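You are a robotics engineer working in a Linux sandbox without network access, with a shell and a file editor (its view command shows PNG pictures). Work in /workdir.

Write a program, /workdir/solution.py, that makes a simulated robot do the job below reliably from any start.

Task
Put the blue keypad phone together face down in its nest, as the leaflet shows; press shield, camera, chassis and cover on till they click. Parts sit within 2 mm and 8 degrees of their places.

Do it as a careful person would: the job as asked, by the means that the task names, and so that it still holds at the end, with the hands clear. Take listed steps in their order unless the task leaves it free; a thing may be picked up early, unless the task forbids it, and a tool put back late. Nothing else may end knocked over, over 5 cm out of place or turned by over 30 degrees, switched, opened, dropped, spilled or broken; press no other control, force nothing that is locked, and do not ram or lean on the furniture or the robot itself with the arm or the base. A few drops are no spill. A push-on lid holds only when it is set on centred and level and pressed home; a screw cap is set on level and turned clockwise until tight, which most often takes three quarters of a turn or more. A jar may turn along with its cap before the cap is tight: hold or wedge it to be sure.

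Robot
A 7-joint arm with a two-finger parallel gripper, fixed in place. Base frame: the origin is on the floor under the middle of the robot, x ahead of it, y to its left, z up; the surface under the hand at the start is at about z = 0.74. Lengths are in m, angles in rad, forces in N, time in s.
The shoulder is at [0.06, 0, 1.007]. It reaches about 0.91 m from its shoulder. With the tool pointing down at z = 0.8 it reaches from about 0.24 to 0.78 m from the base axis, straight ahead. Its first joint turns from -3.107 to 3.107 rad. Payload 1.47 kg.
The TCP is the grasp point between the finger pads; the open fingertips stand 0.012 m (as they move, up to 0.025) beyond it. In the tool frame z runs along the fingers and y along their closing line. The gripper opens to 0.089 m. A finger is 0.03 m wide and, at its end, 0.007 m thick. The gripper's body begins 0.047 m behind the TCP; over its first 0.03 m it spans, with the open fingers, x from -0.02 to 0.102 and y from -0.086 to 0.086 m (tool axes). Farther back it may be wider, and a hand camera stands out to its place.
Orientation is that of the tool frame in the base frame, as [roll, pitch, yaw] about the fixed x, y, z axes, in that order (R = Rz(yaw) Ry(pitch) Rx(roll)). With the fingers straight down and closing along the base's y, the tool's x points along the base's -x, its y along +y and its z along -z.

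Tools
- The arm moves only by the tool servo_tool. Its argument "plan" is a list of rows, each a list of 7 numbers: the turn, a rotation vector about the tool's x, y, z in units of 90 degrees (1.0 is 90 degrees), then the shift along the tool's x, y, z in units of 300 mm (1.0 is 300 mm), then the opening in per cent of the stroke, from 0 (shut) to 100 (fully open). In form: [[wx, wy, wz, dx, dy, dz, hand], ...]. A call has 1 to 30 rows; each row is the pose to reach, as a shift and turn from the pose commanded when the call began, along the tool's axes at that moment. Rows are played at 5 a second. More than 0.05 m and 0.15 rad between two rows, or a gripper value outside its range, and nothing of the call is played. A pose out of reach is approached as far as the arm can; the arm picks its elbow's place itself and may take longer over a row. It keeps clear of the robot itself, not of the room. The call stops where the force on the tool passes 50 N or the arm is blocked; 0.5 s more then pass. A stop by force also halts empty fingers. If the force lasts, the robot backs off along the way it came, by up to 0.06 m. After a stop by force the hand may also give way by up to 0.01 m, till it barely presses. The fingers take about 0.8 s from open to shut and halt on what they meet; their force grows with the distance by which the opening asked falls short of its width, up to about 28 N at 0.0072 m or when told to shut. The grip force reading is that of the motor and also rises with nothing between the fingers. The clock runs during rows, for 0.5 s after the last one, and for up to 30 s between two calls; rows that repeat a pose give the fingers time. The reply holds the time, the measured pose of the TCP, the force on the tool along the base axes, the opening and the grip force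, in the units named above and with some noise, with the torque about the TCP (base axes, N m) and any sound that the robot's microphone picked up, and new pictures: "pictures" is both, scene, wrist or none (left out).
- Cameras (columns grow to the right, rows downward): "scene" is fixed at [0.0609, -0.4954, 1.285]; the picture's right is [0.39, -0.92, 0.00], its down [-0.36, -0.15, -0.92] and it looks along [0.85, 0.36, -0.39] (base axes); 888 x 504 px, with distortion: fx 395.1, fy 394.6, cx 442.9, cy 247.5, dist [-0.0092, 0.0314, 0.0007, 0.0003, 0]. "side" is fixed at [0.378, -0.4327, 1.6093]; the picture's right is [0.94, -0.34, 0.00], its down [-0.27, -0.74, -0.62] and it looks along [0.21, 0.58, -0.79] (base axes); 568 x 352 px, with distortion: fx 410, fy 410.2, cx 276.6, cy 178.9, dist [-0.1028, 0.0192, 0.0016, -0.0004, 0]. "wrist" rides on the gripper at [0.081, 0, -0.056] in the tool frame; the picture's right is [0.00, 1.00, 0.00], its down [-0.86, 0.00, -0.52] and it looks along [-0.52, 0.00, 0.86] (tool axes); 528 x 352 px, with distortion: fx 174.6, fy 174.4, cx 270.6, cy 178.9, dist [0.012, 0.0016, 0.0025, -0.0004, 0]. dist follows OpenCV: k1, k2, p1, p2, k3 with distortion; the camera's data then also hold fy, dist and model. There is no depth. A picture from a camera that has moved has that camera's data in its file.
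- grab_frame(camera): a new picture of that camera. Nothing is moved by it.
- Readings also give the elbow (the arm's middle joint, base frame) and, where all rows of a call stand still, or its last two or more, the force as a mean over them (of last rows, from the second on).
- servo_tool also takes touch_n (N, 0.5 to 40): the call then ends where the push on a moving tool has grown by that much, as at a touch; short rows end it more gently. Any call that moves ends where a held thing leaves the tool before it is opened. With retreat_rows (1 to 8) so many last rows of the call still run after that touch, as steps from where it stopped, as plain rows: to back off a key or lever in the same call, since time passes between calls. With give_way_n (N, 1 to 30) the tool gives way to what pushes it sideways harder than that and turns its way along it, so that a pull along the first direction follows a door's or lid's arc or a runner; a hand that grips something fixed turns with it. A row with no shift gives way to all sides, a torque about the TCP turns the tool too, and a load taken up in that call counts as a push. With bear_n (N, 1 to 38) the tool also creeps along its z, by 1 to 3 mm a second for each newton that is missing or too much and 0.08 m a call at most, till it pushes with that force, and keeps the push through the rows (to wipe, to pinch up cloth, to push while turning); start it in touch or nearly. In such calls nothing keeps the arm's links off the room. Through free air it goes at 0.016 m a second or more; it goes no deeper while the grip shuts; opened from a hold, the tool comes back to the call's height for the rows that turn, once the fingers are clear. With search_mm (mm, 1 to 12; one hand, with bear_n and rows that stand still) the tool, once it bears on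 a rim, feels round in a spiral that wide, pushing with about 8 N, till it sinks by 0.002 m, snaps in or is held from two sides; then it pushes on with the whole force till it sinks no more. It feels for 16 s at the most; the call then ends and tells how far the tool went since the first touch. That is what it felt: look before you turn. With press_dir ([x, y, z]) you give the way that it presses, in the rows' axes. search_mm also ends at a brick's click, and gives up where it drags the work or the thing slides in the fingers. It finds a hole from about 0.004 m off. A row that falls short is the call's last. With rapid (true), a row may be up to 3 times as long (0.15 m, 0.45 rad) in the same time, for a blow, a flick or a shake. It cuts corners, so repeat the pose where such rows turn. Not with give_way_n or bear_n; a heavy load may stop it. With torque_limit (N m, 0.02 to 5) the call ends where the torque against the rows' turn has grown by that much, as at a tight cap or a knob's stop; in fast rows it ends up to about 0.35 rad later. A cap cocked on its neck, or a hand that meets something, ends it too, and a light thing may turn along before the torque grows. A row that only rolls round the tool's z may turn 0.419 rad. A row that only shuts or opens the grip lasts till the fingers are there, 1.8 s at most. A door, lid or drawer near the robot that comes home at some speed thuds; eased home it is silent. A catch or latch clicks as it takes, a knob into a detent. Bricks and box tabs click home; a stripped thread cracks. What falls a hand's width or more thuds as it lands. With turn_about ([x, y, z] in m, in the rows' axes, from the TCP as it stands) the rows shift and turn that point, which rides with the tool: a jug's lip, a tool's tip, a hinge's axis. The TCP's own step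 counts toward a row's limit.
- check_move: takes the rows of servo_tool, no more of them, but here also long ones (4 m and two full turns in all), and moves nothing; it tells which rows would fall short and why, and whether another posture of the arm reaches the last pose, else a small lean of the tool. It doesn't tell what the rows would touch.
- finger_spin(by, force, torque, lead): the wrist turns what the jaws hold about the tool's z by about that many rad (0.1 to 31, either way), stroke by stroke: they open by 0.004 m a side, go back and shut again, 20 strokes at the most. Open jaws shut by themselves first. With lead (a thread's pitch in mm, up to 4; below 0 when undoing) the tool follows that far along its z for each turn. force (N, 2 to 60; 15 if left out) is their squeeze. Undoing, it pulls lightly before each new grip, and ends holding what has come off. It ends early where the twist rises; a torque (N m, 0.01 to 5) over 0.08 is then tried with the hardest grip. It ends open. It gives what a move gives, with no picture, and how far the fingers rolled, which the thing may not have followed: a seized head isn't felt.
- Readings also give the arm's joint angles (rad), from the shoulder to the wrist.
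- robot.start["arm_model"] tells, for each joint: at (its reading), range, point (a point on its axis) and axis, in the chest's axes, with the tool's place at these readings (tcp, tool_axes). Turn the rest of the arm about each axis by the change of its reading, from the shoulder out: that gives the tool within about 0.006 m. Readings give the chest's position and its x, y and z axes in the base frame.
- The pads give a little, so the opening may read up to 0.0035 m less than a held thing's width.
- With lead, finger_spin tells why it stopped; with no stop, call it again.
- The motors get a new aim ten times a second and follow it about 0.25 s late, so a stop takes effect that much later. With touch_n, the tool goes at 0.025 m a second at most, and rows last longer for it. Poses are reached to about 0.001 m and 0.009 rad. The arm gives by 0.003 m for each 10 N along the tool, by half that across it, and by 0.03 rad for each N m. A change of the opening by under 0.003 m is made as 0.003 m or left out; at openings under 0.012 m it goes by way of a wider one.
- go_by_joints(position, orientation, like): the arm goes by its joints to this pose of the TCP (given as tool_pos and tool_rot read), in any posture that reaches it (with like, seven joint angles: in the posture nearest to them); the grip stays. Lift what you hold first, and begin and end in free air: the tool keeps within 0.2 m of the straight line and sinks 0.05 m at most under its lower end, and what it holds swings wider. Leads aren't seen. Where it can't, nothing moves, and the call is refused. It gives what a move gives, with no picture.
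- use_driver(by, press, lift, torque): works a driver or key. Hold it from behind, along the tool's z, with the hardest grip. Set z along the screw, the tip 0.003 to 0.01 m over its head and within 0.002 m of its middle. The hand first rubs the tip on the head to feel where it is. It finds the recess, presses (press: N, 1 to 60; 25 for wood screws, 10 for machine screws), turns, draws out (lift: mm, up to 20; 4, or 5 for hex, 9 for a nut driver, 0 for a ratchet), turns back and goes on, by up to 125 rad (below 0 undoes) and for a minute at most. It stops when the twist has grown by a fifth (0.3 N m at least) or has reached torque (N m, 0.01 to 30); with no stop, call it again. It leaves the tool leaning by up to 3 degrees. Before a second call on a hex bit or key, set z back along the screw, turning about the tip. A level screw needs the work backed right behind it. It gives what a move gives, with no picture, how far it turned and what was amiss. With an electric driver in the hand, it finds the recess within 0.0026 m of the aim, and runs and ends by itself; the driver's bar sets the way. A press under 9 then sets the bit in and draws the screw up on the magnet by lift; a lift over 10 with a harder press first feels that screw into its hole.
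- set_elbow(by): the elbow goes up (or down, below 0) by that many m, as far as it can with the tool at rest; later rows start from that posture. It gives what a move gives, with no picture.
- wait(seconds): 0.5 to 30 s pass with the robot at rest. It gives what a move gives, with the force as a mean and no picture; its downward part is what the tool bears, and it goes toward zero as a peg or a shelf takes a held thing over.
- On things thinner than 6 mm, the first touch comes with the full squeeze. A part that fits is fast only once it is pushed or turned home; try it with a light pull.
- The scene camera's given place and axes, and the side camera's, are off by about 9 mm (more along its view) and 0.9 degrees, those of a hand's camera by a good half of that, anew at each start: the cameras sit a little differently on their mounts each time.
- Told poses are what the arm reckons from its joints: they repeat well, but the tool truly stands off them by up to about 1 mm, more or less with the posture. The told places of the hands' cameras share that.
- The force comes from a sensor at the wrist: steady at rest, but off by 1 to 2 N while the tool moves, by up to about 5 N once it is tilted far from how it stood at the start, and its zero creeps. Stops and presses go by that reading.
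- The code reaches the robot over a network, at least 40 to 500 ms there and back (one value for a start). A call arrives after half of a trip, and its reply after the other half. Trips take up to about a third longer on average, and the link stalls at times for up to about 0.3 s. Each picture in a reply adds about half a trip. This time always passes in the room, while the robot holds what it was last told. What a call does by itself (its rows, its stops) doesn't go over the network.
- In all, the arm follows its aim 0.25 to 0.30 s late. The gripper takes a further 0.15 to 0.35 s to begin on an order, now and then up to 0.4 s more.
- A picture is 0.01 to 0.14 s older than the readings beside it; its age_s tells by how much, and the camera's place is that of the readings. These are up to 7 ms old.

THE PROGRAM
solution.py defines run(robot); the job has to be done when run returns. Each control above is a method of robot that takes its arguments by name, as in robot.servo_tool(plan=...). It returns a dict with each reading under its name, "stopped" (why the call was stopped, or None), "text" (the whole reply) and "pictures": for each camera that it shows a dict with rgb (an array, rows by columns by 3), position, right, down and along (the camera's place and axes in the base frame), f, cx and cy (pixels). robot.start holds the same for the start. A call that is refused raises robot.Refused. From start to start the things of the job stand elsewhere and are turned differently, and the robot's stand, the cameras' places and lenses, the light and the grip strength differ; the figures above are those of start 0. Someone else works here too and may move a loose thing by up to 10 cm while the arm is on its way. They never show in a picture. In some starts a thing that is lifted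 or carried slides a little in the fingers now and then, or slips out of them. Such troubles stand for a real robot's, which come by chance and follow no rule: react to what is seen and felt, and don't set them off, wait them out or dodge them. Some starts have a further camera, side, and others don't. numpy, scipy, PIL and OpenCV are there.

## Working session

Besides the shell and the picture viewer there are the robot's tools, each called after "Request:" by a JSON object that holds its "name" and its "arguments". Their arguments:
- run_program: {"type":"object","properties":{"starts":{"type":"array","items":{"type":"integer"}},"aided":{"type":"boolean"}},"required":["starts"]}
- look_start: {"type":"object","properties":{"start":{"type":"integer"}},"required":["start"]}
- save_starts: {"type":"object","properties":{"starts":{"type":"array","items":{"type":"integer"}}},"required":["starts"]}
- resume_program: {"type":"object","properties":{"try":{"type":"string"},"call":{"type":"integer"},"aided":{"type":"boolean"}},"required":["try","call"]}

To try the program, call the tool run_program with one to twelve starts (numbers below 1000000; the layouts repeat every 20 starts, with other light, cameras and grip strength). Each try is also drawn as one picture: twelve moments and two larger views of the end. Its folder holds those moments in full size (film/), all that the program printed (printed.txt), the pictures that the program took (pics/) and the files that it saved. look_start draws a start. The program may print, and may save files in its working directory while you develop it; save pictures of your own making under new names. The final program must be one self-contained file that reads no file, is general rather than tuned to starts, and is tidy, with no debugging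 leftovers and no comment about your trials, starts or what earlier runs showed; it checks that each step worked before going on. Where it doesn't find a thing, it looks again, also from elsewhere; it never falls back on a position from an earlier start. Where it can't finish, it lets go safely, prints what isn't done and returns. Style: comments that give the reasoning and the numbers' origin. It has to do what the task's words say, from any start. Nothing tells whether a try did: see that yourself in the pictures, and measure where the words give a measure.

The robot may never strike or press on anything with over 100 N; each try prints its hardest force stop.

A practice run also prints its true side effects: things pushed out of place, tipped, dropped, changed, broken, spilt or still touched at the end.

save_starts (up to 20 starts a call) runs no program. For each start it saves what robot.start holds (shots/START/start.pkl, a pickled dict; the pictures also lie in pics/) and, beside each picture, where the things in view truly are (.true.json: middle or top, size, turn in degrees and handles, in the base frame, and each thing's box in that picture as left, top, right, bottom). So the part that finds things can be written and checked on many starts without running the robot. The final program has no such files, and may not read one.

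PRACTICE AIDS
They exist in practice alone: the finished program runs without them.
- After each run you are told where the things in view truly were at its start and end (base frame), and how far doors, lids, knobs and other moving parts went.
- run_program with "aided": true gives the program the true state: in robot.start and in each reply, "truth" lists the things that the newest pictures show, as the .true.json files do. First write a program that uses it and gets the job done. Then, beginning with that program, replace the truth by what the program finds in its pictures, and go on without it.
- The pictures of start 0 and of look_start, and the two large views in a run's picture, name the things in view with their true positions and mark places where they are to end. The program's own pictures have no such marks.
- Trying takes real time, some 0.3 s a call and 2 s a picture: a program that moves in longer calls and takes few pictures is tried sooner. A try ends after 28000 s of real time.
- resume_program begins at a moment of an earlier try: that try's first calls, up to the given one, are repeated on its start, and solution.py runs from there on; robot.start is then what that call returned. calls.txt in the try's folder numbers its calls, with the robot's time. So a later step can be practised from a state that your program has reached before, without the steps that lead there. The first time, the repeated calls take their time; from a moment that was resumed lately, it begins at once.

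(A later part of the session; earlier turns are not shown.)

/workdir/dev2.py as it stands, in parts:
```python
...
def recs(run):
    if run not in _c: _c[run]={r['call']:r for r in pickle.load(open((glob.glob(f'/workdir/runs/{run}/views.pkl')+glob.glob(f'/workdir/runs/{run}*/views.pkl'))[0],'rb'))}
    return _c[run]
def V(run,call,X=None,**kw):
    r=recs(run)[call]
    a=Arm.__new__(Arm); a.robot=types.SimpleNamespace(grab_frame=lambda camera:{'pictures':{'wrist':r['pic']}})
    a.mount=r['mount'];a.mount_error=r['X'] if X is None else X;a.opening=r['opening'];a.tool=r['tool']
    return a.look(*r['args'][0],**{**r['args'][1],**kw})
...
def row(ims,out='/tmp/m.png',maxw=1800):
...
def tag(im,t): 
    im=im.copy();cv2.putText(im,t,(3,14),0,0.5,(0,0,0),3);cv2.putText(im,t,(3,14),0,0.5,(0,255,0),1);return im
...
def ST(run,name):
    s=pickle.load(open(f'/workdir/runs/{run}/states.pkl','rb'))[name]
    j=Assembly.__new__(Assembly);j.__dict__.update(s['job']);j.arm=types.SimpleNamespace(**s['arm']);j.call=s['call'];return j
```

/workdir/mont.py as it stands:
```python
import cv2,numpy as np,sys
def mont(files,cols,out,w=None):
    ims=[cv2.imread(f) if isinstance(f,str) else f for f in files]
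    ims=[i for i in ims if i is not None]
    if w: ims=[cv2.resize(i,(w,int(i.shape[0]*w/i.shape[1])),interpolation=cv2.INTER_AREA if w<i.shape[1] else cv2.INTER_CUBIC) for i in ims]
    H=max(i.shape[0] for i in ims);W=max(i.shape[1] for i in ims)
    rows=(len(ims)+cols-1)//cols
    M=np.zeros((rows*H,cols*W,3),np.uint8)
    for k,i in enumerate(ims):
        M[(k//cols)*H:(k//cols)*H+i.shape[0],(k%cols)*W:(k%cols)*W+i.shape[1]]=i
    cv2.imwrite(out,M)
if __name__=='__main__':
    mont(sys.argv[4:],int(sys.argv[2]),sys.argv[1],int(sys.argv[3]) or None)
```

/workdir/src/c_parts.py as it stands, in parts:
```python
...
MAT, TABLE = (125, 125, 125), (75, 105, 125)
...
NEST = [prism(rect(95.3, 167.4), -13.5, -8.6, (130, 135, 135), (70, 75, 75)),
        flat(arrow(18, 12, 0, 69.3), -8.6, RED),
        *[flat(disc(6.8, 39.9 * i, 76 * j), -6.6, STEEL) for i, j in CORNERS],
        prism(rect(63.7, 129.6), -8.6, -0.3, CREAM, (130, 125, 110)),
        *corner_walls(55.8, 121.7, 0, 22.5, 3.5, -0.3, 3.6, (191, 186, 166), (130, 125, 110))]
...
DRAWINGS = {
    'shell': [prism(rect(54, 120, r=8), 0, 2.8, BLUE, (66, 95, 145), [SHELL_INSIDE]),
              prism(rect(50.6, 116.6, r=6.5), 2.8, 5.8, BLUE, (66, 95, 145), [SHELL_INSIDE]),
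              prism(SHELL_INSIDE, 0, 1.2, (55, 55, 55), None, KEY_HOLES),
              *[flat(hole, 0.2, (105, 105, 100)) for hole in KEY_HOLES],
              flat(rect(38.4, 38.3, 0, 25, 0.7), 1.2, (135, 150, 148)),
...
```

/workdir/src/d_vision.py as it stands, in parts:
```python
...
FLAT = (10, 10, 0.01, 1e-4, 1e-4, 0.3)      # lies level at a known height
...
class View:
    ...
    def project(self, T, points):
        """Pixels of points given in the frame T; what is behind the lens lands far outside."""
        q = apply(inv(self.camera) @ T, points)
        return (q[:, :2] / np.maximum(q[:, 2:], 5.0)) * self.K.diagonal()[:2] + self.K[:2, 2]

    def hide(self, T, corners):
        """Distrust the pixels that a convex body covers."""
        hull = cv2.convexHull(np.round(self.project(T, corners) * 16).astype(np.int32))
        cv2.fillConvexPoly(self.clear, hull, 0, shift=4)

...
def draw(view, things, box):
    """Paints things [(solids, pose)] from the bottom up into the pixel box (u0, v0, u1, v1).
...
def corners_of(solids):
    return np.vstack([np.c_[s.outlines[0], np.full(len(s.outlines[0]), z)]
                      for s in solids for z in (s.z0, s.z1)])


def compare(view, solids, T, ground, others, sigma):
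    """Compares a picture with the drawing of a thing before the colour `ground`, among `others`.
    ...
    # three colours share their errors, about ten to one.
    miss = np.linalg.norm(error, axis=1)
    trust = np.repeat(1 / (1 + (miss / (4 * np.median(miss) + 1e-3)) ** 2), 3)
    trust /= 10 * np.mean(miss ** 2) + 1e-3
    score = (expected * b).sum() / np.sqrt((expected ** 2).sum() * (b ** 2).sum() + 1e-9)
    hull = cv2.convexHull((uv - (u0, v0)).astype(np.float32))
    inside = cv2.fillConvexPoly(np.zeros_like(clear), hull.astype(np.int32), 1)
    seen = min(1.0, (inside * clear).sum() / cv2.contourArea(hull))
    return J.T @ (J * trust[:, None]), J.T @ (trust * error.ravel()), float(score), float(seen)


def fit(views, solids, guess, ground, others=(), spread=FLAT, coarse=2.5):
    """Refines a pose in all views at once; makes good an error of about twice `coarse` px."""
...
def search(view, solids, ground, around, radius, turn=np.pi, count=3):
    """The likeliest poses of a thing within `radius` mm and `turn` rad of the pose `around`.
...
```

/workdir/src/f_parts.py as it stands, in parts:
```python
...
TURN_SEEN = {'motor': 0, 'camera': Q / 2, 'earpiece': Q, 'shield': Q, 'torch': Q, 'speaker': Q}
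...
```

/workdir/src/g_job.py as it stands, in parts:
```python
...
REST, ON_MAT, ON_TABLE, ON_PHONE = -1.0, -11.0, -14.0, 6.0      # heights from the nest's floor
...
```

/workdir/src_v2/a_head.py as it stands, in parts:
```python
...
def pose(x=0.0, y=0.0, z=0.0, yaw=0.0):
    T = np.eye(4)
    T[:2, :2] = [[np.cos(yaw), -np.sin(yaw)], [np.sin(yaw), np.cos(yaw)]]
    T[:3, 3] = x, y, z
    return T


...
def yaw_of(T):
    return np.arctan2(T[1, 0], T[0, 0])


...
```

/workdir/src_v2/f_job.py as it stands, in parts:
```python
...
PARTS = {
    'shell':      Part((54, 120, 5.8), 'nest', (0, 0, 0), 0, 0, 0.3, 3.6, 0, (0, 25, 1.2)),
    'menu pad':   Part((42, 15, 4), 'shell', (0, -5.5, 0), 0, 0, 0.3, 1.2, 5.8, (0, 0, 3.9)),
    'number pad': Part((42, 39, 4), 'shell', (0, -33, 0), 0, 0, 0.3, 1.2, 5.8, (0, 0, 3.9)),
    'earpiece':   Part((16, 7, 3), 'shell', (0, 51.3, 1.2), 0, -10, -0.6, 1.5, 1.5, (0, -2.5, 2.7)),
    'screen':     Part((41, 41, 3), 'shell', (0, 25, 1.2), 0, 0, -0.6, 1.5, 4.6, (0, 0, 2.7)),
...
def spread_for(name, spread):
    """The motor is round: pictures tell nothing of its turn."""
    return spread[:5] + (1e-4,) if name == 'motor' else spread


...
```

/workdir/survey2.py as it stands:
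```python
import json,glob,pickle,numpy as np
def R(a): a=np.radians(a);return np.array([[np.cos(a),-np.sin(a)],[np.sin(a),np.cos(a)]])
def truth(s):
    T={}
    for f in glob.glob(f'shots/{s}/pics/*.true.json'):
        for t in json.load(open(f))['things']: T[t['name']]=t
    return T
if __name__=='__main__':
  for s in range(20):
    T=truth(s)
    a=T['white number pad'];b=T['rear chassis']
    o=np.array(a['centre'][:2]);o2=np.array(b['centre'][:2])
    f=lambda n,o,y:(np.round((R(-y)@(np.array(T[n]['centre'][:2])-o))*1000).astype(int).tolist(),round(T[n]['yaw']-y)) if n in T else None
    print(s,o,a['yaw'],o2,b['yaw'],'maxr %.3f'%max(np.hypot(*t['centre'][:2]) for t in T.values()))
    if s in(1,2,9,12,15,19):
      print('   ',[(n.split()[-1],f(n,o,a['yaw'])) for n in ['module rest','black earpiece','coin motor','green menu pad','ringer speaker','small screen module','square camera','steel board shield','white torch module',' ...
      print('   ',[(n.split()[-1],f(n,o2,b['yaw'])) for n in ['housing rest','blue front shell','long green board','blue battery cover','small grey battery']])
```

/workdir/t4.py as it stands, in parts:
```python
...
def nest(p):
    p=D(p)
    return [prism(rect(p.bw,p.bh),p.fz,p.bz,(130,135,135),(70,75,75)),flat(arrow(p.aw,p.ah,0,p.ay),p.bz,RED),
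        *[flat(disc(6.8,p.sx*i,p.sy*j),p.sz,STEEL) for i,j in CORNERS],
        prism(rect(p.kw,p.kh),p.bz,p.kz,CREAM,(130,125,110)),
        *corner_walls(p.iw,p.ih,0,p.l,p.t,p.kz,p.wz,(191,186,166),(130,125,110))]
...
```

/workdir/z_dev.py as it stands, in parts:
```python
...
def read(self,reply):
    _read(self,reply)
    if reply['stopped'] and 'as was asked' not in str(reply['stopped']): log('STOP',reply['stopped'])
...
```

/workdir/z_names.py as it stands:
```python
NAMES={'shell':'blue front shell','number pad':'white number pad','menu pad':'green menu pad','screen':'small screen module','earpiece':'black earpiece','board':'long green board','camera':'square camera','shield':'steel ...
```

View /workdir/start0/pics/000_scene.png

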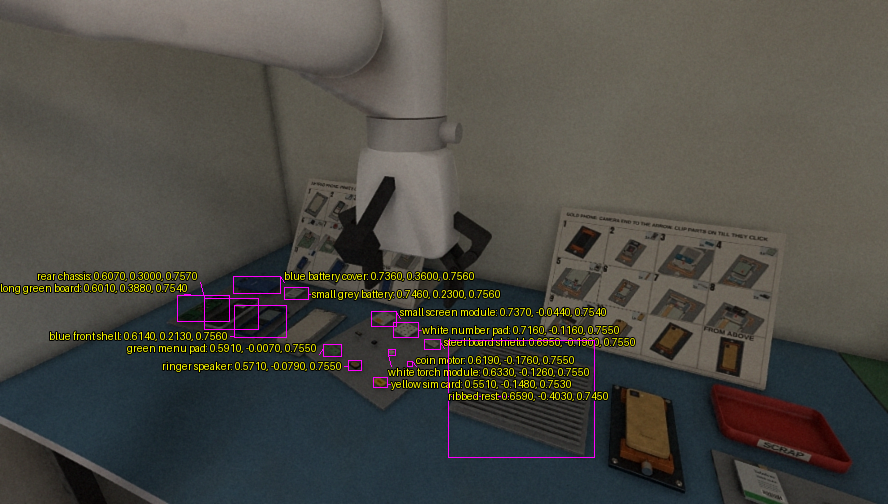

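```bash
cd /workdir && for r in 016_start1 016_start15 016_start4 016_start7 016_start19 016_start16; do echo $r; grep INSTALL runs/$r/log.txt | sed -E 's/.*INSTALL ([a-zA-Z ]+) t=.*joint angles: (\[[^]]*\]).*/\1 \2/' | sed -n '1p;2p;4p;7p;10p;13p;15p'; done; grep -n "likeliest" runs/016_start7/log.txt | head -16 | cut -c1-170; head -c 1500 runs/016_start7/calls.txt
```

```text
016_start1
shell [-2.087, -0.712, 2.475, 1.709, 0.805, 0.679, -0.81]
menu pad [-1.792, -1.131, 2.232, 1.161, 0.855, 1.218, 1.257]
earpiece [-1.559, -1.033, 2.094, 1.524, 0.948, 1.154, 1.138]
camera [-1.543, -1.101, 2.018, 1.487, 1.03, 1.218, 1.098]
torch [-1.799, -1.295, 2.018, 0.939, 1.079, 1.395, 1.292]
chassis [-1.443, -1.148, 1.897, 1.578, 1.129, 1.272, 1.047]
cover [-1.607, -1.127, 2.025, 1.372, 1.023, 1.262, 1.133]
016_start15
shell [-0.14, 0.745, 0.656, 1.677, -0.534, 0.609, -0.061]
menu pad [0.571, 0.927, 0.311, 1.215, -0.279, 1.04, 1.686]
earpiece [0.525, 0.712, 0.304, 1.585, -0.25, 0.887, 1.7]
camera [0.592, 0.719, 0.225, 1.552, -0.195, 0.894, 1.663]
torch [0.733, 0.998, 0.138, 1.031, -0.134, 1.119, 1.649]
chassis [0.695, 0.641, 0.089, 1.655, -0.07, 0.853, 1.614]
cover [0.738, 0.752, 0.042, 1.449, -0.035, 0.939, 1.593]
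016_start4
shell [-1.981, -0.613, 2.576, 1.826, 0.651, 0.562, -0.571]
menu pad [-1.74, -1.136, 2.335, 1.051, 0.771, 1.23, 1.464]
earpiece [-1.466, -1.031, 2.155, 1.449, 0.901, 1.15, 1.33]
camera [-1.508, -1.023, 2.201, 1.412, 0.86, 1.145, 1.354]
016_start7
shell [-0.157, 0.78, 0.698, 1.642, -0.576, 0.642, -0.042]
menu pad [0.55, 0.932, 0.347, 1.216, -0.319, 1.042, 1.723]
earpiece [0.51, 0.717, 0.328, 1.581, -0.278, 0.89, 1.73]
camera [0.581, 0.719, 0.241, 1.557, -0.201, 0.892, 1.676]
torch [0.726, 1.0, 0.145, 1.031, -0.127, 1.115, 1.642]
chassis [0.675, 0.637, 0.113, 1.663, -0.084, 0.848, 1.613]
016_start19
shell [-2.082, -0.792, 2.538, 1.55, 0.731, 0.707, -0.634]
menu pad [-1.948, -1.304, 2.293, 0.707, 0.843, 1.288, 1.461]
earpiece [-1.682, -1.148, 2.162, 1.182, 0.923, 1.248, 1.297]
camera [-1.674, -1.234, 2.039, 1.114, 1.049, 1.337, 1.278]
016_start16
shell [-2.021, -0.646, 2.527, 1.782, 0.717, 0.613, -0.681]
menu pad [-1.78, -1.124, 2.306, 1.098, 0.792, 1.227, 1.361]
earpiece [-1.538, -0.991, 2.182, 1.492, 0.864, 1.115, 1.269]
camera [-1.527, -1.051, 2.112, 1.449, 0.941, 1.18, 1.227]
10:#35   likeliest shell [(0.62, -150.0, -8.0, -1.0), (0.25, -151.0, -9.0, -1.0), (0.16, -144.0, -63.0, -1.0)] TRUE [412, 550] yaw -38.0 tilt 0 z [753, 759]
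11:#35   likeliest menu pad [(0.7, 127.0, -68.0, -1.0), (0.43, 224.0, 61.0, -1.0), (0.42, 139.0, -70.0, -1.0)] TRUE [567, 312] yaw -56.0 tilt 0 z [753, 757]
12:#35   likeliest number pad [(0.93, 225.0, 66.0, -1.0), (0.51, 221.0, 47.0, -1.0), (0.37, 124.0, -82.0, -1.0)] TRUE [731, 337] yaw -56.0 tilt 0 z [753, 757]
13:#35   likeliest earpiece [(0.84, 139.0, 5.0, -1.0), (0.58, -156.0, -62.0, -1.0), (0.47, -323.0, -44.0, -1.0)] TRUE [626, 355] yaw -56.0 tilt 0 z [753, 756]
14:#35   likeliest screen [(0.89, 152.0, 81.0, -1.0), (0.25, -349.0, 82.0, -1.0), (0.08, 138.0, 78.0, -1.0)] TRUE [689, 399] yaw -56.0 tilt 0 z [753, 756]
15:#35   likeliest board [(0.56, -325.0, -31.0, -1.0), (0.53, -325.0, -31.0, -1.0), (0.22, -85.0, -19.0, -1.0)] TRUE [273, 658] yaw -38.0 tilt 0 z [753, 756]
16:#35   likeliest camera [(0.85, 190.0, -5.0, -1.0), (0.74, 190.0, -6.0, -1.0), (0.54, -222.0, 9.0, -1.0)] TRUE [655, 311] yaw -56.0 tilt 0 z [753, 758]
17:#35   likeliest shield [(0.78, 301.0, 51.0, -1.0), (0.48, 291.0, -128.0, -1.0), (0.47, 102.0, -90.0, -1.0)] TRUE [773, 273] yaw -56.0 tilt 0 z [753, 756]
18:#35   likeliest motor [(0.62, 293.0, -26.0, -1.0), (0.57, 293.0, -26.0, -1.0), (0.41, 155.0, 94.0, -1.0)] TRUE [714, 223] yaw -56.0 tilt 0 z [753, 757]
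19:#35   likeliest torch [(0.93, 242.0, -17.0, -1.0), (0.84, 242.0, -16.0, -1.0), (0.54, 222.0, 83.0, -1.0)] TRUE [685, 267] yaw -56.0 tilt 0 z [753, 758]
20:#35   likeliest SIM [(0.85, 271.0, -96.0, -1.0), (0.85, 271.0, -96.0, -1.0), (0.72, 272.0, -96.0, -1.0)] TRUE [649, 189] yaw -56.0 tilt 0 z [753, 754]
21:#35   likeliest speaker [(0.9, 200.0, -82.0, -1.0), (0.89, 201.0, -82.0, -1.0), (0.36, -323.0, -38.0, -1.0)] TRUE [609, 249] yaw -56.0 tilt 0 z [753, 757]
22:#35   likeliest chassis [(0.8, -238.0, -19.0, -1.0), (0.35, -238.0, -20.0, -1.0), (0.11, -145.0, -70.0, -1.0)] TRUE [342, 604] yaw -38.0 tilt 0 z [753, 761]
23:#35   likeliest battery [(0.46, 222.0, 71.0, -1.0), (0.44, 44.0, 66.0, -1.0), (0.39, -175.0, 123.0, -1.0)] TRUE [487, 660] yaw -38.0 tilt 0 z [753, 758]
24:#35   likeliest cover [(0.54, -304.0, 106.0, -1.0), (0.24, -283.0, -124.0, -1.0), (0.23, -226.0, -117.0, -1.0)] TRUE [384, 740] yaw 52.0 tilt 0 z [753, 759]
394:#813   likeliest battery [(0.56, 149.0, 81.0, -11.0), (0.49, 303.0, 77.0, -11.0), (0.47, 35.0, 69.0, -11.0)] TRUE [487, 660] yaw -38.0 tilt 0 z [753, 758]
1 2.6 s go_by_joints
2 3.6 s servo_tool
3 3.7 s grab_frame
4 8.9 s servo_tool
5 9.0 s grab_frame
6 12.1 s servo_tool
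7 12.2 s grab_frame
8 16.0 s servo_tool
9 16.1 s grab_frame
10 20.8 s servo_tool
11 20.9 s grab_frame
12 27.6 s servo_tool
13 27.6 s grab_frame
14 32.9 s servo_tool
15 33.0 s grab_frame
16 35.7 s servo_tool
17 35.8 s grab_frame
18 38.6 s servo_tool
19 40.2 s servo_tool
20 42.5 s servo_tool
21 43.5 s servo_tool
22 45.3 s servo_tool
23 49.1 s servo_tool
24 50.8 s servo_tool
25 53.6 s servo_tool
26 54.6 s servo_tool
27 56.4 s servo_tool
28 60.9 s servo_tool
29 61.0 s grab_frame
30 63.4 s servo_tool
31 63.5 s grab_frame
32 68.4 s servo_tool
33 68.5 s grab_frame
34 70.9 s servo_tool
35 71.0 s grab_frame
36 89.2 s servo_tool
37 89.2 s grab_frame
38 90.8 s servo_tool
39 90.8 s grab_frame
40 93.9 s servo_tool
41 95.2 s servo_tool
42 96.6 s servo_tool
43 98.8 s servo_tool
44 98.9 s grab_frame
45 100.9 s servo_tool
46 103.8 s servo_tool
47 103.8 s grab_frame
48 106.2 s servo_tool
49 107.6 s servo_tool
50 109.0 s servo_tool
51 110.5 s servo_tool
52 111.9 s servo_tool
53 113.3 s servo_tool
54 114.8 s servo_tool
55 116.2 s servo_tool
56 117.6 s servo_tool
57 117.7 s grab_frame
58 120.1 s servo_tool
59 121.8 s servo_tool
60 123.6 s servo_tool
61 125.4 s servo_tool
62 127.2 s servo_tool
63 127.3 s grab_frame
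64 131.7 s servo_tool
65 133.3 s servo_tool
66 134.7 s servo_tool
67 136.2 s servo_tool
68 138.0 s servo_tool
69 139.0 s servo_tool
70 140.8 s servo_tool
71 144.8 s servo
```

```bash
cd /workdir && cat > t14.py <<'E'
from dev2 import *
import dev2,sys
from survey2 import truth as TR
import z_names
src=open('src/d_vision.py').read()
# variant that also gives the contrast gain
src=src.replace("return J.T @ (J * trust[:, None]), J.T @ (trust * error.ravel()), float(score), float(seen)","GAIN.append(float((expected*b).sum()/(expected**2).sum()));return J.T @ (J * trust[:, None]), J.T @ (trust * error.ravel()), float(score), float(seen)")
GAIN=[]
exec(src)
order=sorted(PARTS,key=lambda n:-PARTS[n].size[0]*PARTS[n].size[1])
for run in sys.argv[1:]:
    s=int(run.split('start')[1]);Tr=TR(s)
    j=ST(run,'shell');calls=sorted(c for c in recs(run) if c<=j.call)[-4:]
    views=[V(run,c) for c in calls]
    for v in views: v.hide(j.nest,corners_of(NEST))
    out=[];t0=time.time()
    for n in order:
        t=Tr.get(z_names.NAMES[n]); tp=np.array(t['centre'][:2])*1000 if t else j.spots[n][:2,3]
        found=[]
        for v in views:
            around=pose(*v.camera[:2,3],j.nest[2,3]+REST,yaw_of(j.nest)+(Q if n=='cover' else 0))
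            found+=[(sc,T,v) for sc,T in search(v,DRAWINGS[n],MAT,around,1.2*(v.camera[2,3]-around[2,3]),min(.5,TURN_SEEN.get(n,.5)))]
        res=[]
        for sc,T,v in sorted(found,key=lambda c:-c[0])[:5]:
            f=fit([v],DRAWINGS[n],T,MAT,[],spread_for(n,FLAT),1.5);g=GAIN[-1]
            cs=[compare(u,DRAWINGS[n],f.pose,MAT,[],.7)[2:] for u in views]
            multi=sum(a*b for a,b in cs)/(sum(b for a,b in cs)+1e-9)
            res.append((np.linalg.norm(f.pose[:2,3]-tp)<8,sc,f.score*f.seen,multi,g,f.pose))
        tr=[r for r in res if r[0]];fa=[r for r in res if not r[0]]
        bt=max(tr,key=lambda r:r[2]) if tr else None;bf=max(fa,key=lambda r:r[2]) if fa else None
        F=lambda r:'-' if r is None else '%.2f %.2f %.2f g%.2f'%r[1:5]
        out.append('%-10s T %s | F %s'%(n,F(bt),F(bf)))
        best=max(res,key=lambda r:r[2])[5]
        for v in views: v.hide(best,corners_of(DRAWINGS[n]))
    print(run,'%.0fs'%(time.time()-t0));
    for a,b in zip(out[:8],out[8:]+['']): print('  %-60s %s'%(a,b))
E
python t14.py 016_start7 016_start4 016_start16 016_start19 015_start2
```

```text
016_start7 13s
  shell      T 0.63 0.62 0.60 g0.68 | F 0.39 0.16 0.09 g0.12   shield     T 0.54 0.78 0.78 g1.90 | F 0.40 0.48 0.21 g0.44
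  chassis    T 0.76 0.80 0.74 g0.96 | F 0.37 0.17 0.25 g0.12   SIM        T 0.28 0.85 0.78 g1.09 | F 0.22 0.33 0.30 g0.27
  cover      T 0.64 0.54 0.61 g0.63 | F 0.26 0.25 0.07 g0.10   speaker    T 0.76 0.90 0.89 g0.80 | F 0.37 0.42 0.19 g0.64
  board      T 0.65 0.56 0.72 g0.73 | F 0.28 0.31 0.27 g0.15   earpiece   T 0.64 0.84 0.84 g0.77 | F 0.36 0.35 0.35 g0.18
  battery    T 0.45 0.39 0.67 g1.06 | F 0.48 0.46 0.47 g0.79   motor      T - | F 0.24 0.34 0.34 g0.38
  screen     T 0.86 0.89 0.88 g1.42 | F 0.27 0.08 0.12 g0.07   camera     T 0.72 0.85 0.77 g0.77 | F 0.45 0.45 0.45 g0.51
  number pad T 0.33 0.17 0.93 g1.42 | F 0.32 0.37 0.37 g0.20   torch      T 0.74 0.93 0.86 g1.46 | F 0.42 0.40 0.62 g1.13
  menu pad   T - | F 0.29 0.26 0.20 g0.40                      
016_start4 11s
  shell      T 0.55 0.54 0.54 g0.68 | F 0.37 0.10 0.08 g0.10   shield     T 0.51 0.80 0.80 g2.05 | F 0.40 0.48 0.21 g0.55
  chassis    T 0.54 0.78 0.74 g1.05 | F 0.34 0.12 0.10 g0.08   SIM        T 0.29 0.82 0.79 g1.12 | F 0.24 0.31 0.31 g0.28
  cover      T 0.76 0.58 0.58 g0.76 | F 0.29 0.22 0.40 g0.21   speaker    T 0.45 0.89 0.88 g0.78 | F 0.36 0.43 0.42 g0.38
  board      T 0.84 0.75 0.71 g0.87 | F 0.33 0.13 0.49 g0.51   earpiece   T 0.81 0.92 0.92 g0.87 | F 0.39 0.57 0.29 g0.56
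  battery    T 0.77 0.80 0.80 g1.22 | F 0.46 0.47 0.47 g0.84   motor      T - | F 0.55 0.47 0.47 g1.46
  screen     T 0.84 0.87 0.87 g1.51 | F 0.26 0.45 0.35 g0.56   camera     T 0.73 0.88 0.82 g0.85 | F 0.48 0.41 0.29 g0.32
  number pad T 0.83 0.94 0.94 g1.20 | F 0.49 0.39 0.39 g0.47   torch      T 0.77 0.92 0.89 g1.51 | F 0.39 0.24 0.09 g0.31
  menu pad   T 0.64 0.66 0.61 g1.10 | F 0.26 0.39 0.36 g0.57   
016_start16 13s
  shell      T 0.64 0.65 0.65 g0.79 | F 0.43 0.28 0.20 g0.28   shield     T 0.48 0.80 0.79 g2.28 | F 0.39 0.37 0.30 g0.57
  chassis    T 0.68 0.80 0.51 g1.29 | F 0.34 0.21 0.09 g0.25   SIM        T 0.44 0.76 0.66 g1.07 | F 0.18 0.31 0.19 g0.23
  cover      T 0.71 0.53 0.53 g0.61 | F 0.32 0.20 0.20 g0.13   speaker    T 0.67 0.91 0.85 g0.91 | F 0.34 0.42 0.16 g0.80
  board      T 0.73 0.73 0.55 g1.01 | F 0.25 0.32 0.31 g0.15   earpiece   T 0.85 0.89 0.90 g1.09 | F 0.41 0.37 0.27 g0.18
  battery    T 0.70 0.77 0.77 g1.52 | F 0.48 0.52 0.35 g0.70   motor      T 0.81 0.52 0.49 g0.73 | F 0.25 0.32 0.23 g0.60
  screen     T 0.78 0.89 0.80 g1.62 | F 0.27 0.13 0.12 g0.06   camera     T 0.81 0.84 0.78 g0.94 | F 0.53 0.48 0.41 g0.50
  number pad T 0.66 0.93 0.85 g1.41 | F 0.46 0.53 0.49 g0.60   torch      T 0.75 0.91 0.76 g1.55 | F 0.42 0.28 0.10 g0.41
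  menu pad   T 0.50 0.65 0.61 g1.25 | F 0.23 0.38 0.35 g0.66   
016_start19 14s
  shell      T 0.55 0.53 0.60 g0.62 | F 0.42 0.21 0.19 g0.18   shield     T 0.60 0.78 0.75 g1.90 | F 0.44 0.51 0.51 g0.84
  chassis    T 0.77 0.83 0.74 g1.16 | F 0.34 0.14 0.10 g0.09   SIM        T 0.18 0.74 0.73 g1.03 | F 0.18 0.23 0.22 g0.19
  cover      T 0.78 0.67 0.54 g0.87 | F 0.30 0.22 0.22 g0.19   speaker    T 0.73 0.93 0.89 g0.90 | F 0.33 0.43 0.45 g0.31
  board      T 0.77 0.75 0.74 g0.94 | F 0.25 0.34 0.34 g0.16   earpiece   T 0.76 0.92 0.91 g1.04 | F 0.42 0.60 0.30 g0.56
  battery    T 0.70 0.83 0.75 g1.41 | F 0.49 0.52 0.44 g0.60   motor      T 0.66 0.56 0.55 g1.34 | F 0.27 0.32 0.14 g0.56
  screen     T 0.86 0.89 0.89 g1.56 | F 0.28 0.42 0.33 g0.89   camera     T 0.82 0.87 0.84 g0.91 | F 0.50 0.40 0.48 g0.46
  number pad T 0.82 0.94 0.92 g1.21 | F 0.48 0.54 0.53 g0.49   torch      T 0.79 0.91 0.81 g1.52 | F 0.43 0.40 0.40 g0.65
  menu pad   T 0.61 0.69 0.66 g1.08 | F 0.37 0.27 0.25 g0.44   
015_start2 12s
  shell      T 0.72 0.68 0.60 g0.78 | F 0.45 0.22 0.23 g0.26   shield     T 0.52 0.79 0.79 g2.13 | F 0.43 0.53 0.53 g1.09
  chassis    T 0.80 0.80 0.77 g1.05 | F 0.38 0.26 0.18 g0.20   SIM        T 0.32 0.83 0.83 g1.21 | F 0.26 0.33 0.33 g0.32
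  cover      T 0.73 0.64 0.60 g0.84 | F 0.30 0.21 0.21 g0.12   speaker    T 0.82 0.92 0.90 g0.89 | F 0.36 0.40 0.15 g0.63
  board      T 0.68 0.52 0.60 g0.67 | F 0.25 0.32 0.30 g0.15   earpiece   T 0.82 0.89 0.84 g0.84 | F 0.37 0.40 0.41 g0.17
  battery    T 0.73 0.82 0.78 g1.38 | F 0.44 0.45 0.41 g0.39   motor      T 0.79 0.54 0.54 g0.72 | F 0.23 0.36 0.30 g0.56
  screen     T 0.84 0.88 0.88 g1.51 | F 0.27 0.40 0.40 g0.91   camera     T 0.74 0.88 0.81 g0.82 | F 0.43 0.19 0.16 g0.19
  number pad T 0.81 0.95 0.95 g1.23 | F 0.49 0.52 0.52 g0.53   torch      T 0.76 0.87 0.83 g1.43 | F 0.38 0.32 0.32 g0.47
  menu pad   T 0.65 0.69 0.64 g1.09 | F 0.30 0.39 0.37 g0.57   
```

```bash
cd /workdir && ls runs/016_start15/ov_*motor* runs/016_start1/ov_*motor* runs/015_start2/ov_*motor*; cat > t15.py <<'E'
from dev2 import *
import re
ims=[]
for run in ['016_start15','016_start1','015_start2','016_start7']:
    c=int(re.search(r'ov_(\d+)_',sorted(glob.glob(f'runs/{run}/ov_*motor_a*'))[0]).group(1))
    v=V(run,c);j=ST(run,'torch');j0=ST(run,'motor')
    T=j0.spots['motor']
    f=fit([v],DRAWINGS['motor'],T,MAT,[],spread_for('motor',FLAT))
    uv=v.project(f.pose,[(0,0,2)])[0].astype(int)
    im=cv2.resize(v.rgb[uv[1]-22:uv[1]+22,uv[0]-22:uv[0]+22],None,fx=8,fy=8,interpolation=cv2.INTER_CUBIC)
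    ims.append(tag(np.clip(im*1.3,0,255).astype(np.uint8)[:,:,::-1],'%s %.2f'%(run,f.score)))
    print(run,v.rgb[uv[1],uv[0]],v.rgb[uv[1]+20,uv[0]+20])
for run in ['016_start4','016_start16']:
    j=ST(run,'shell');calls=sorted(c for c in recs(run) if c<=j.call)[-2:]
    for c in calls:
        v=V(run,c);ims.append(np.clip(v.rgb*1.3,0,255).astype(np.uint8)[:,:,::-1])
row(ims,maxw=1500)
E
python t15.py
```

```text
runs/015_start2/ov_329_motor_a0.jpg
runs/015_start2/ov_331_motor_b0.jpg
runs/015_start2/ov_337_motor_c0.jpg
runs/015_start2/ov_340_motor_d0.jpg
runs/015_start2/ov_345_motor_e0.jpg
runs/015_start2/ov_350_motor_f0.jpg
runs/016_start1/ov_325_motor_a0.jpg
runs/016_start1/ov_327_motor_b0.jpg
runs/016_start1/ov_333_motor_c0.jpg
runs/016_start1/ov_336_motor_d0.jpg
runs/016_start1/ov_341_motor_e0.jpg
runs/016_start1/ov_346_motor_f0.jpg
runs/016_start15/ov_325_motor_a0.jpg
runs/016_start15/ov_327_motor_b0.jpg
runs/016_start15/ov_334_motor_c0.jpg
runs/016_start15/ov_337_motor_d0.jpg
runs/016_start15/ov_341_motor_e0.jpg
runs/016_start15/ov_346_motor_f0.jpg
016_start15 [169.9   55.95  50.93] [130.1  138.04 139.99]
016_start1 [165.    55.02  49.02] [127.09 134.1  134.09]
015_start2 [143.    44.    38.98] [103.02 104.01 105.01]
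016_start7 [143.24  46.28  41.21] [106.01 110.01 109.06]
```

View /tmp/m.png

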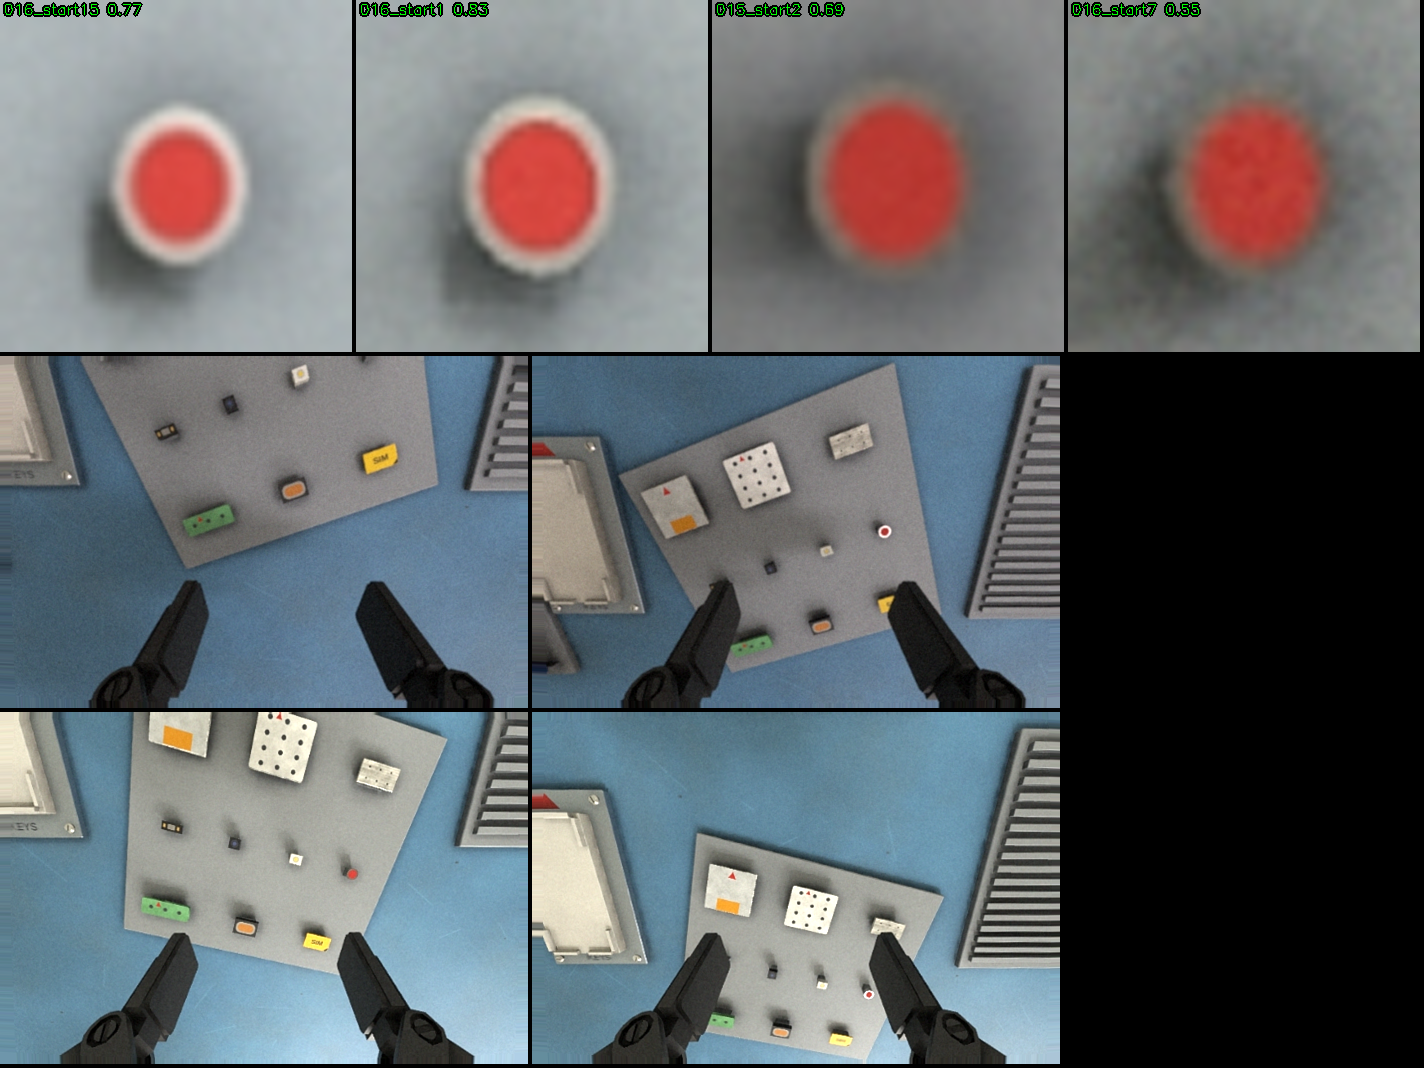

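```bash
cd /workdir && cat > t16.py <<'E'
from dev2 import *
import re
acc={};sc={}
for run in ['016_start15','016_start1','015_start2','016_start7','016_start19','016_start4','016_start16','013_start14']:
  for n in PARTS:
    fs=sorted(glob.glob(f'runs/{run}/ov_*_{n.replace(" ","-")}_a*'))
    if not fs: continue
    c=int(re.search(r'ov_(\d+)_',fs[0]).group(1))
    try: v=V(run,c);T=ST(run,n).spots[n]
    except Exception as e: continue
    S=search(v,DRAWINGS[n],MAT,T,12,min(.3,TURN_SEEN.get(n,1)),1)
    f=fit([v],DRAWINGS[n],S[0][1],MAT,[],spread_for(n,FLAT))
    if f.score<.5: print('skip',run,n,f.score);continue
    sc.setdefault(n,[]).append((S[0][0],f.score))
    uv=v.project(f.pose,corners_of(DRAWINGS[n]));h,w=v.clear.shape
    u0,v0=np.clip(uv.min(0)-14,0,(w,h)).astype(int);u1,v1=np.clip(uv.max(0)+14,0,(w,h)).astype(int)
    fine,faces=draw(v,[(DRAWINGS[n],f.pose)],(u0,v0,u1,v1));pic=v.rgb[v0:v1,u0:u1];cl=v.clear[v0:v1,u0:u1]>0
    def m(nums): return cv2.resize(np.isin(fine,nums).astype(np.float32),(u1-u0,v1-v0),interpolation=cv2.INTER_AREA)
    g=np.percentile(pic[(m([0])>.99)&cl],60,axis=0)
    for col in {s.top for s in DRAWINGS[n]}:
        k=cv2.erode((m([i for i,fa in enumerate(faces,1) if fa[1]==col])>.95).astype(np.uint8),np.ones((2,2)))>0
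        if (k&cl).sum()>2: acc.setdefault((n,col),[]).append(np.median(pic[k&cl],0)/g*125)
for (n,col),a in acc.items():
    a=np.array(a);print(n,col,np.median(a,0).round().astype(int).tolist(),'G range',a[:,1].min().round(),a[:,1].max().round())
for n,a in sc.items(): print(n,np.min(a,0),np.median(a,0))
E
python t16.py
```

```text
skip 016_start7 battery 0.35586643183407496
skip 016_start4 motor 0.4355256851132566
skip 016_start16 motor -0.010490950186490478
shell (125, 120, 108) [125, 111, 97] G range 89.0 113.0
shell (55, 55, 55) [53, 49, 48] G range 43.0 50.0
shell (65, 95, 145) [64, 78, 110] G range 72.0 83.0
shell (135, 150, 148) [143, 146, 137] G range 137.0 147.0
shell (105, 105, 100) [83, 77, 72] G range 72.0 92.0
menu pad (55, 55, 55) [64, 71, 65] G range 69.0 77.0
menu pad (175, 60, 50) [183, 68, 51] G range 63.0 74.0
menu pad (115, 170, 115) [112, 162, 109] G range 155.0 173.0
number pad (205, 205, 195) [223, 218, 207] G range 195.0 236.0
number pad (55, 55, 55) [67, 67, 66] G range 61.0 73.0
number pad (175, 60, 50) [184, 70, 63] G range 55.0 88.0
earpiece (190, 160, 105) [182, 150, 99] G range 137.0 161.0
earpiece (145, 145, 135) [140, 133, 125] G range 126.0 139.0
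earpiece (45, 45, 45) [54, 51, 46] G range 46.0 56.0
screen (200, 140, 50) [212, 140, 48] G range 124.0 145.0
screen (175, 60, 50) [186, 60, 52] G range 56.0 67.0
screen (190, 190, 180) [196, 192, 185] G range 178.0 201.0
board (45, 78, 55) [47, 74, 53] G range 73.0 77.0
board (45, 45, 45) [48, 47, 43] G range 44.0 49.0
board (190, 160, 105) [197, 154, 103] G range 130.0 165.0
board (52, 55, 52) [39, 46, 38] G range 35.0 62.0
board (50, 95, 65) [50, 91, 61] G range 86.0 92.0
camera (60, 60, 68) [60, 60, 64] G range 56.0 63.0
camera (58, 56, 58) [47, 47, 45] G range 42.0 51.0
camera (75, 85, 115) [77, 84, 110] G range 80.0 89.0
shield (165, 165, 150) [182, 174, 160] G range 168.0 180.0
motor (175, 60, 50) [172, 55, 48] G range 53.0 56.0
torch (205, 205, 195) [219, 212, 202] G range 205.0 216.0
torch (205, 185, 75) [218, 190, 82] G range 181.0 191.0
SIM (150, 125, 35) [151, 123, 39] G range 113.0 134.0
SIM (225, 190, 50) [232, 189, 49] G range 180.0 191.0
SIM (45, 45, 45) [75, 65, 41] G range 61.0 97.0
speaker (190, 125, 65) [190, 119, 60] G range 119.0 120.0
speaker (45, 45, 45) [57, 55, 53] G range 53.0 58.0
speaker (165, 165, 150) [164, 151, 139] G range 148.0 155.0
chassis (25, 25, 25) [7, 7, 6] G range 5.0 13.0
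chassis (50, 50, 50) [47, 45, 43] G range 40.0 50.0
chassis (70, 70, 70) [37, 36, 33] G range 32.0 39.0
chassis (230, 230, 215) [243, 229, 211] G range 207.0 235.0
chassis (165, 165, 155) [182, 170, 160] G range 158.0 176.0
chassis (60, 60, 60) [61, 58, 56] G range 53.0 59.0
battery (62, 112, 102) [61, 108, 101] G range 106.0 108.0
battery (190, 160, 105) [201, 171, 110] G range 166.0 173.0
battery (115, 115, 110) [133, 129, 124] G range 120.0 150.0
battery (195, 195, 188) [213, 210, 205] G range 202.0 212.0
cover (38, 38, 36) [46, 44, 41] G range 43.0 45.0
cover (58, 90, 145) [53, 81, 124] G range 77.0 81.0
cover (58, 65, 82) [66, 66, 74] G range 66.0 78.0
cover (225, 218, 165) [245, 215, 158] G range 215.0 241.0
board (165, 165, 150) [100, 103, 86] G range 98.0 114.0
motor (150, 148, 135) [120, 99, 91] G range 91.0 128.0
chassis (150, 150, 145) [142, 133, 130] G range 107.0 169.0
shell [0.76 0.62] [0.78 0.64]
menu pad [0.62 0.65] [0.67 0.68]
number pad [0.83 0.92] [0.83 0.93]
earpiece [0.74 0.84] [0.81 0.91]
screen [0.85 0.87] [0.87 0.88]
board [0.86 0.62] [0.87 0.67]
camera [0.7  0.77] [0.77 0.88]
shield [0.5  0.78] [0.55 0.78]
motor [0.83 0.55] [0.88 0.73]
torch [0.7  0.95] [0.71 0.96]
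SIM [0.76 0.74] [0.83 0.77]
speaker [0.73 0.87] [0.85 0.91]
chassis [0.76 0.72] [0.79 0.77]
battery [0.77 0.72] [0.8  0.73]
cover [0.82 0.58] [0.85 0.62]
```

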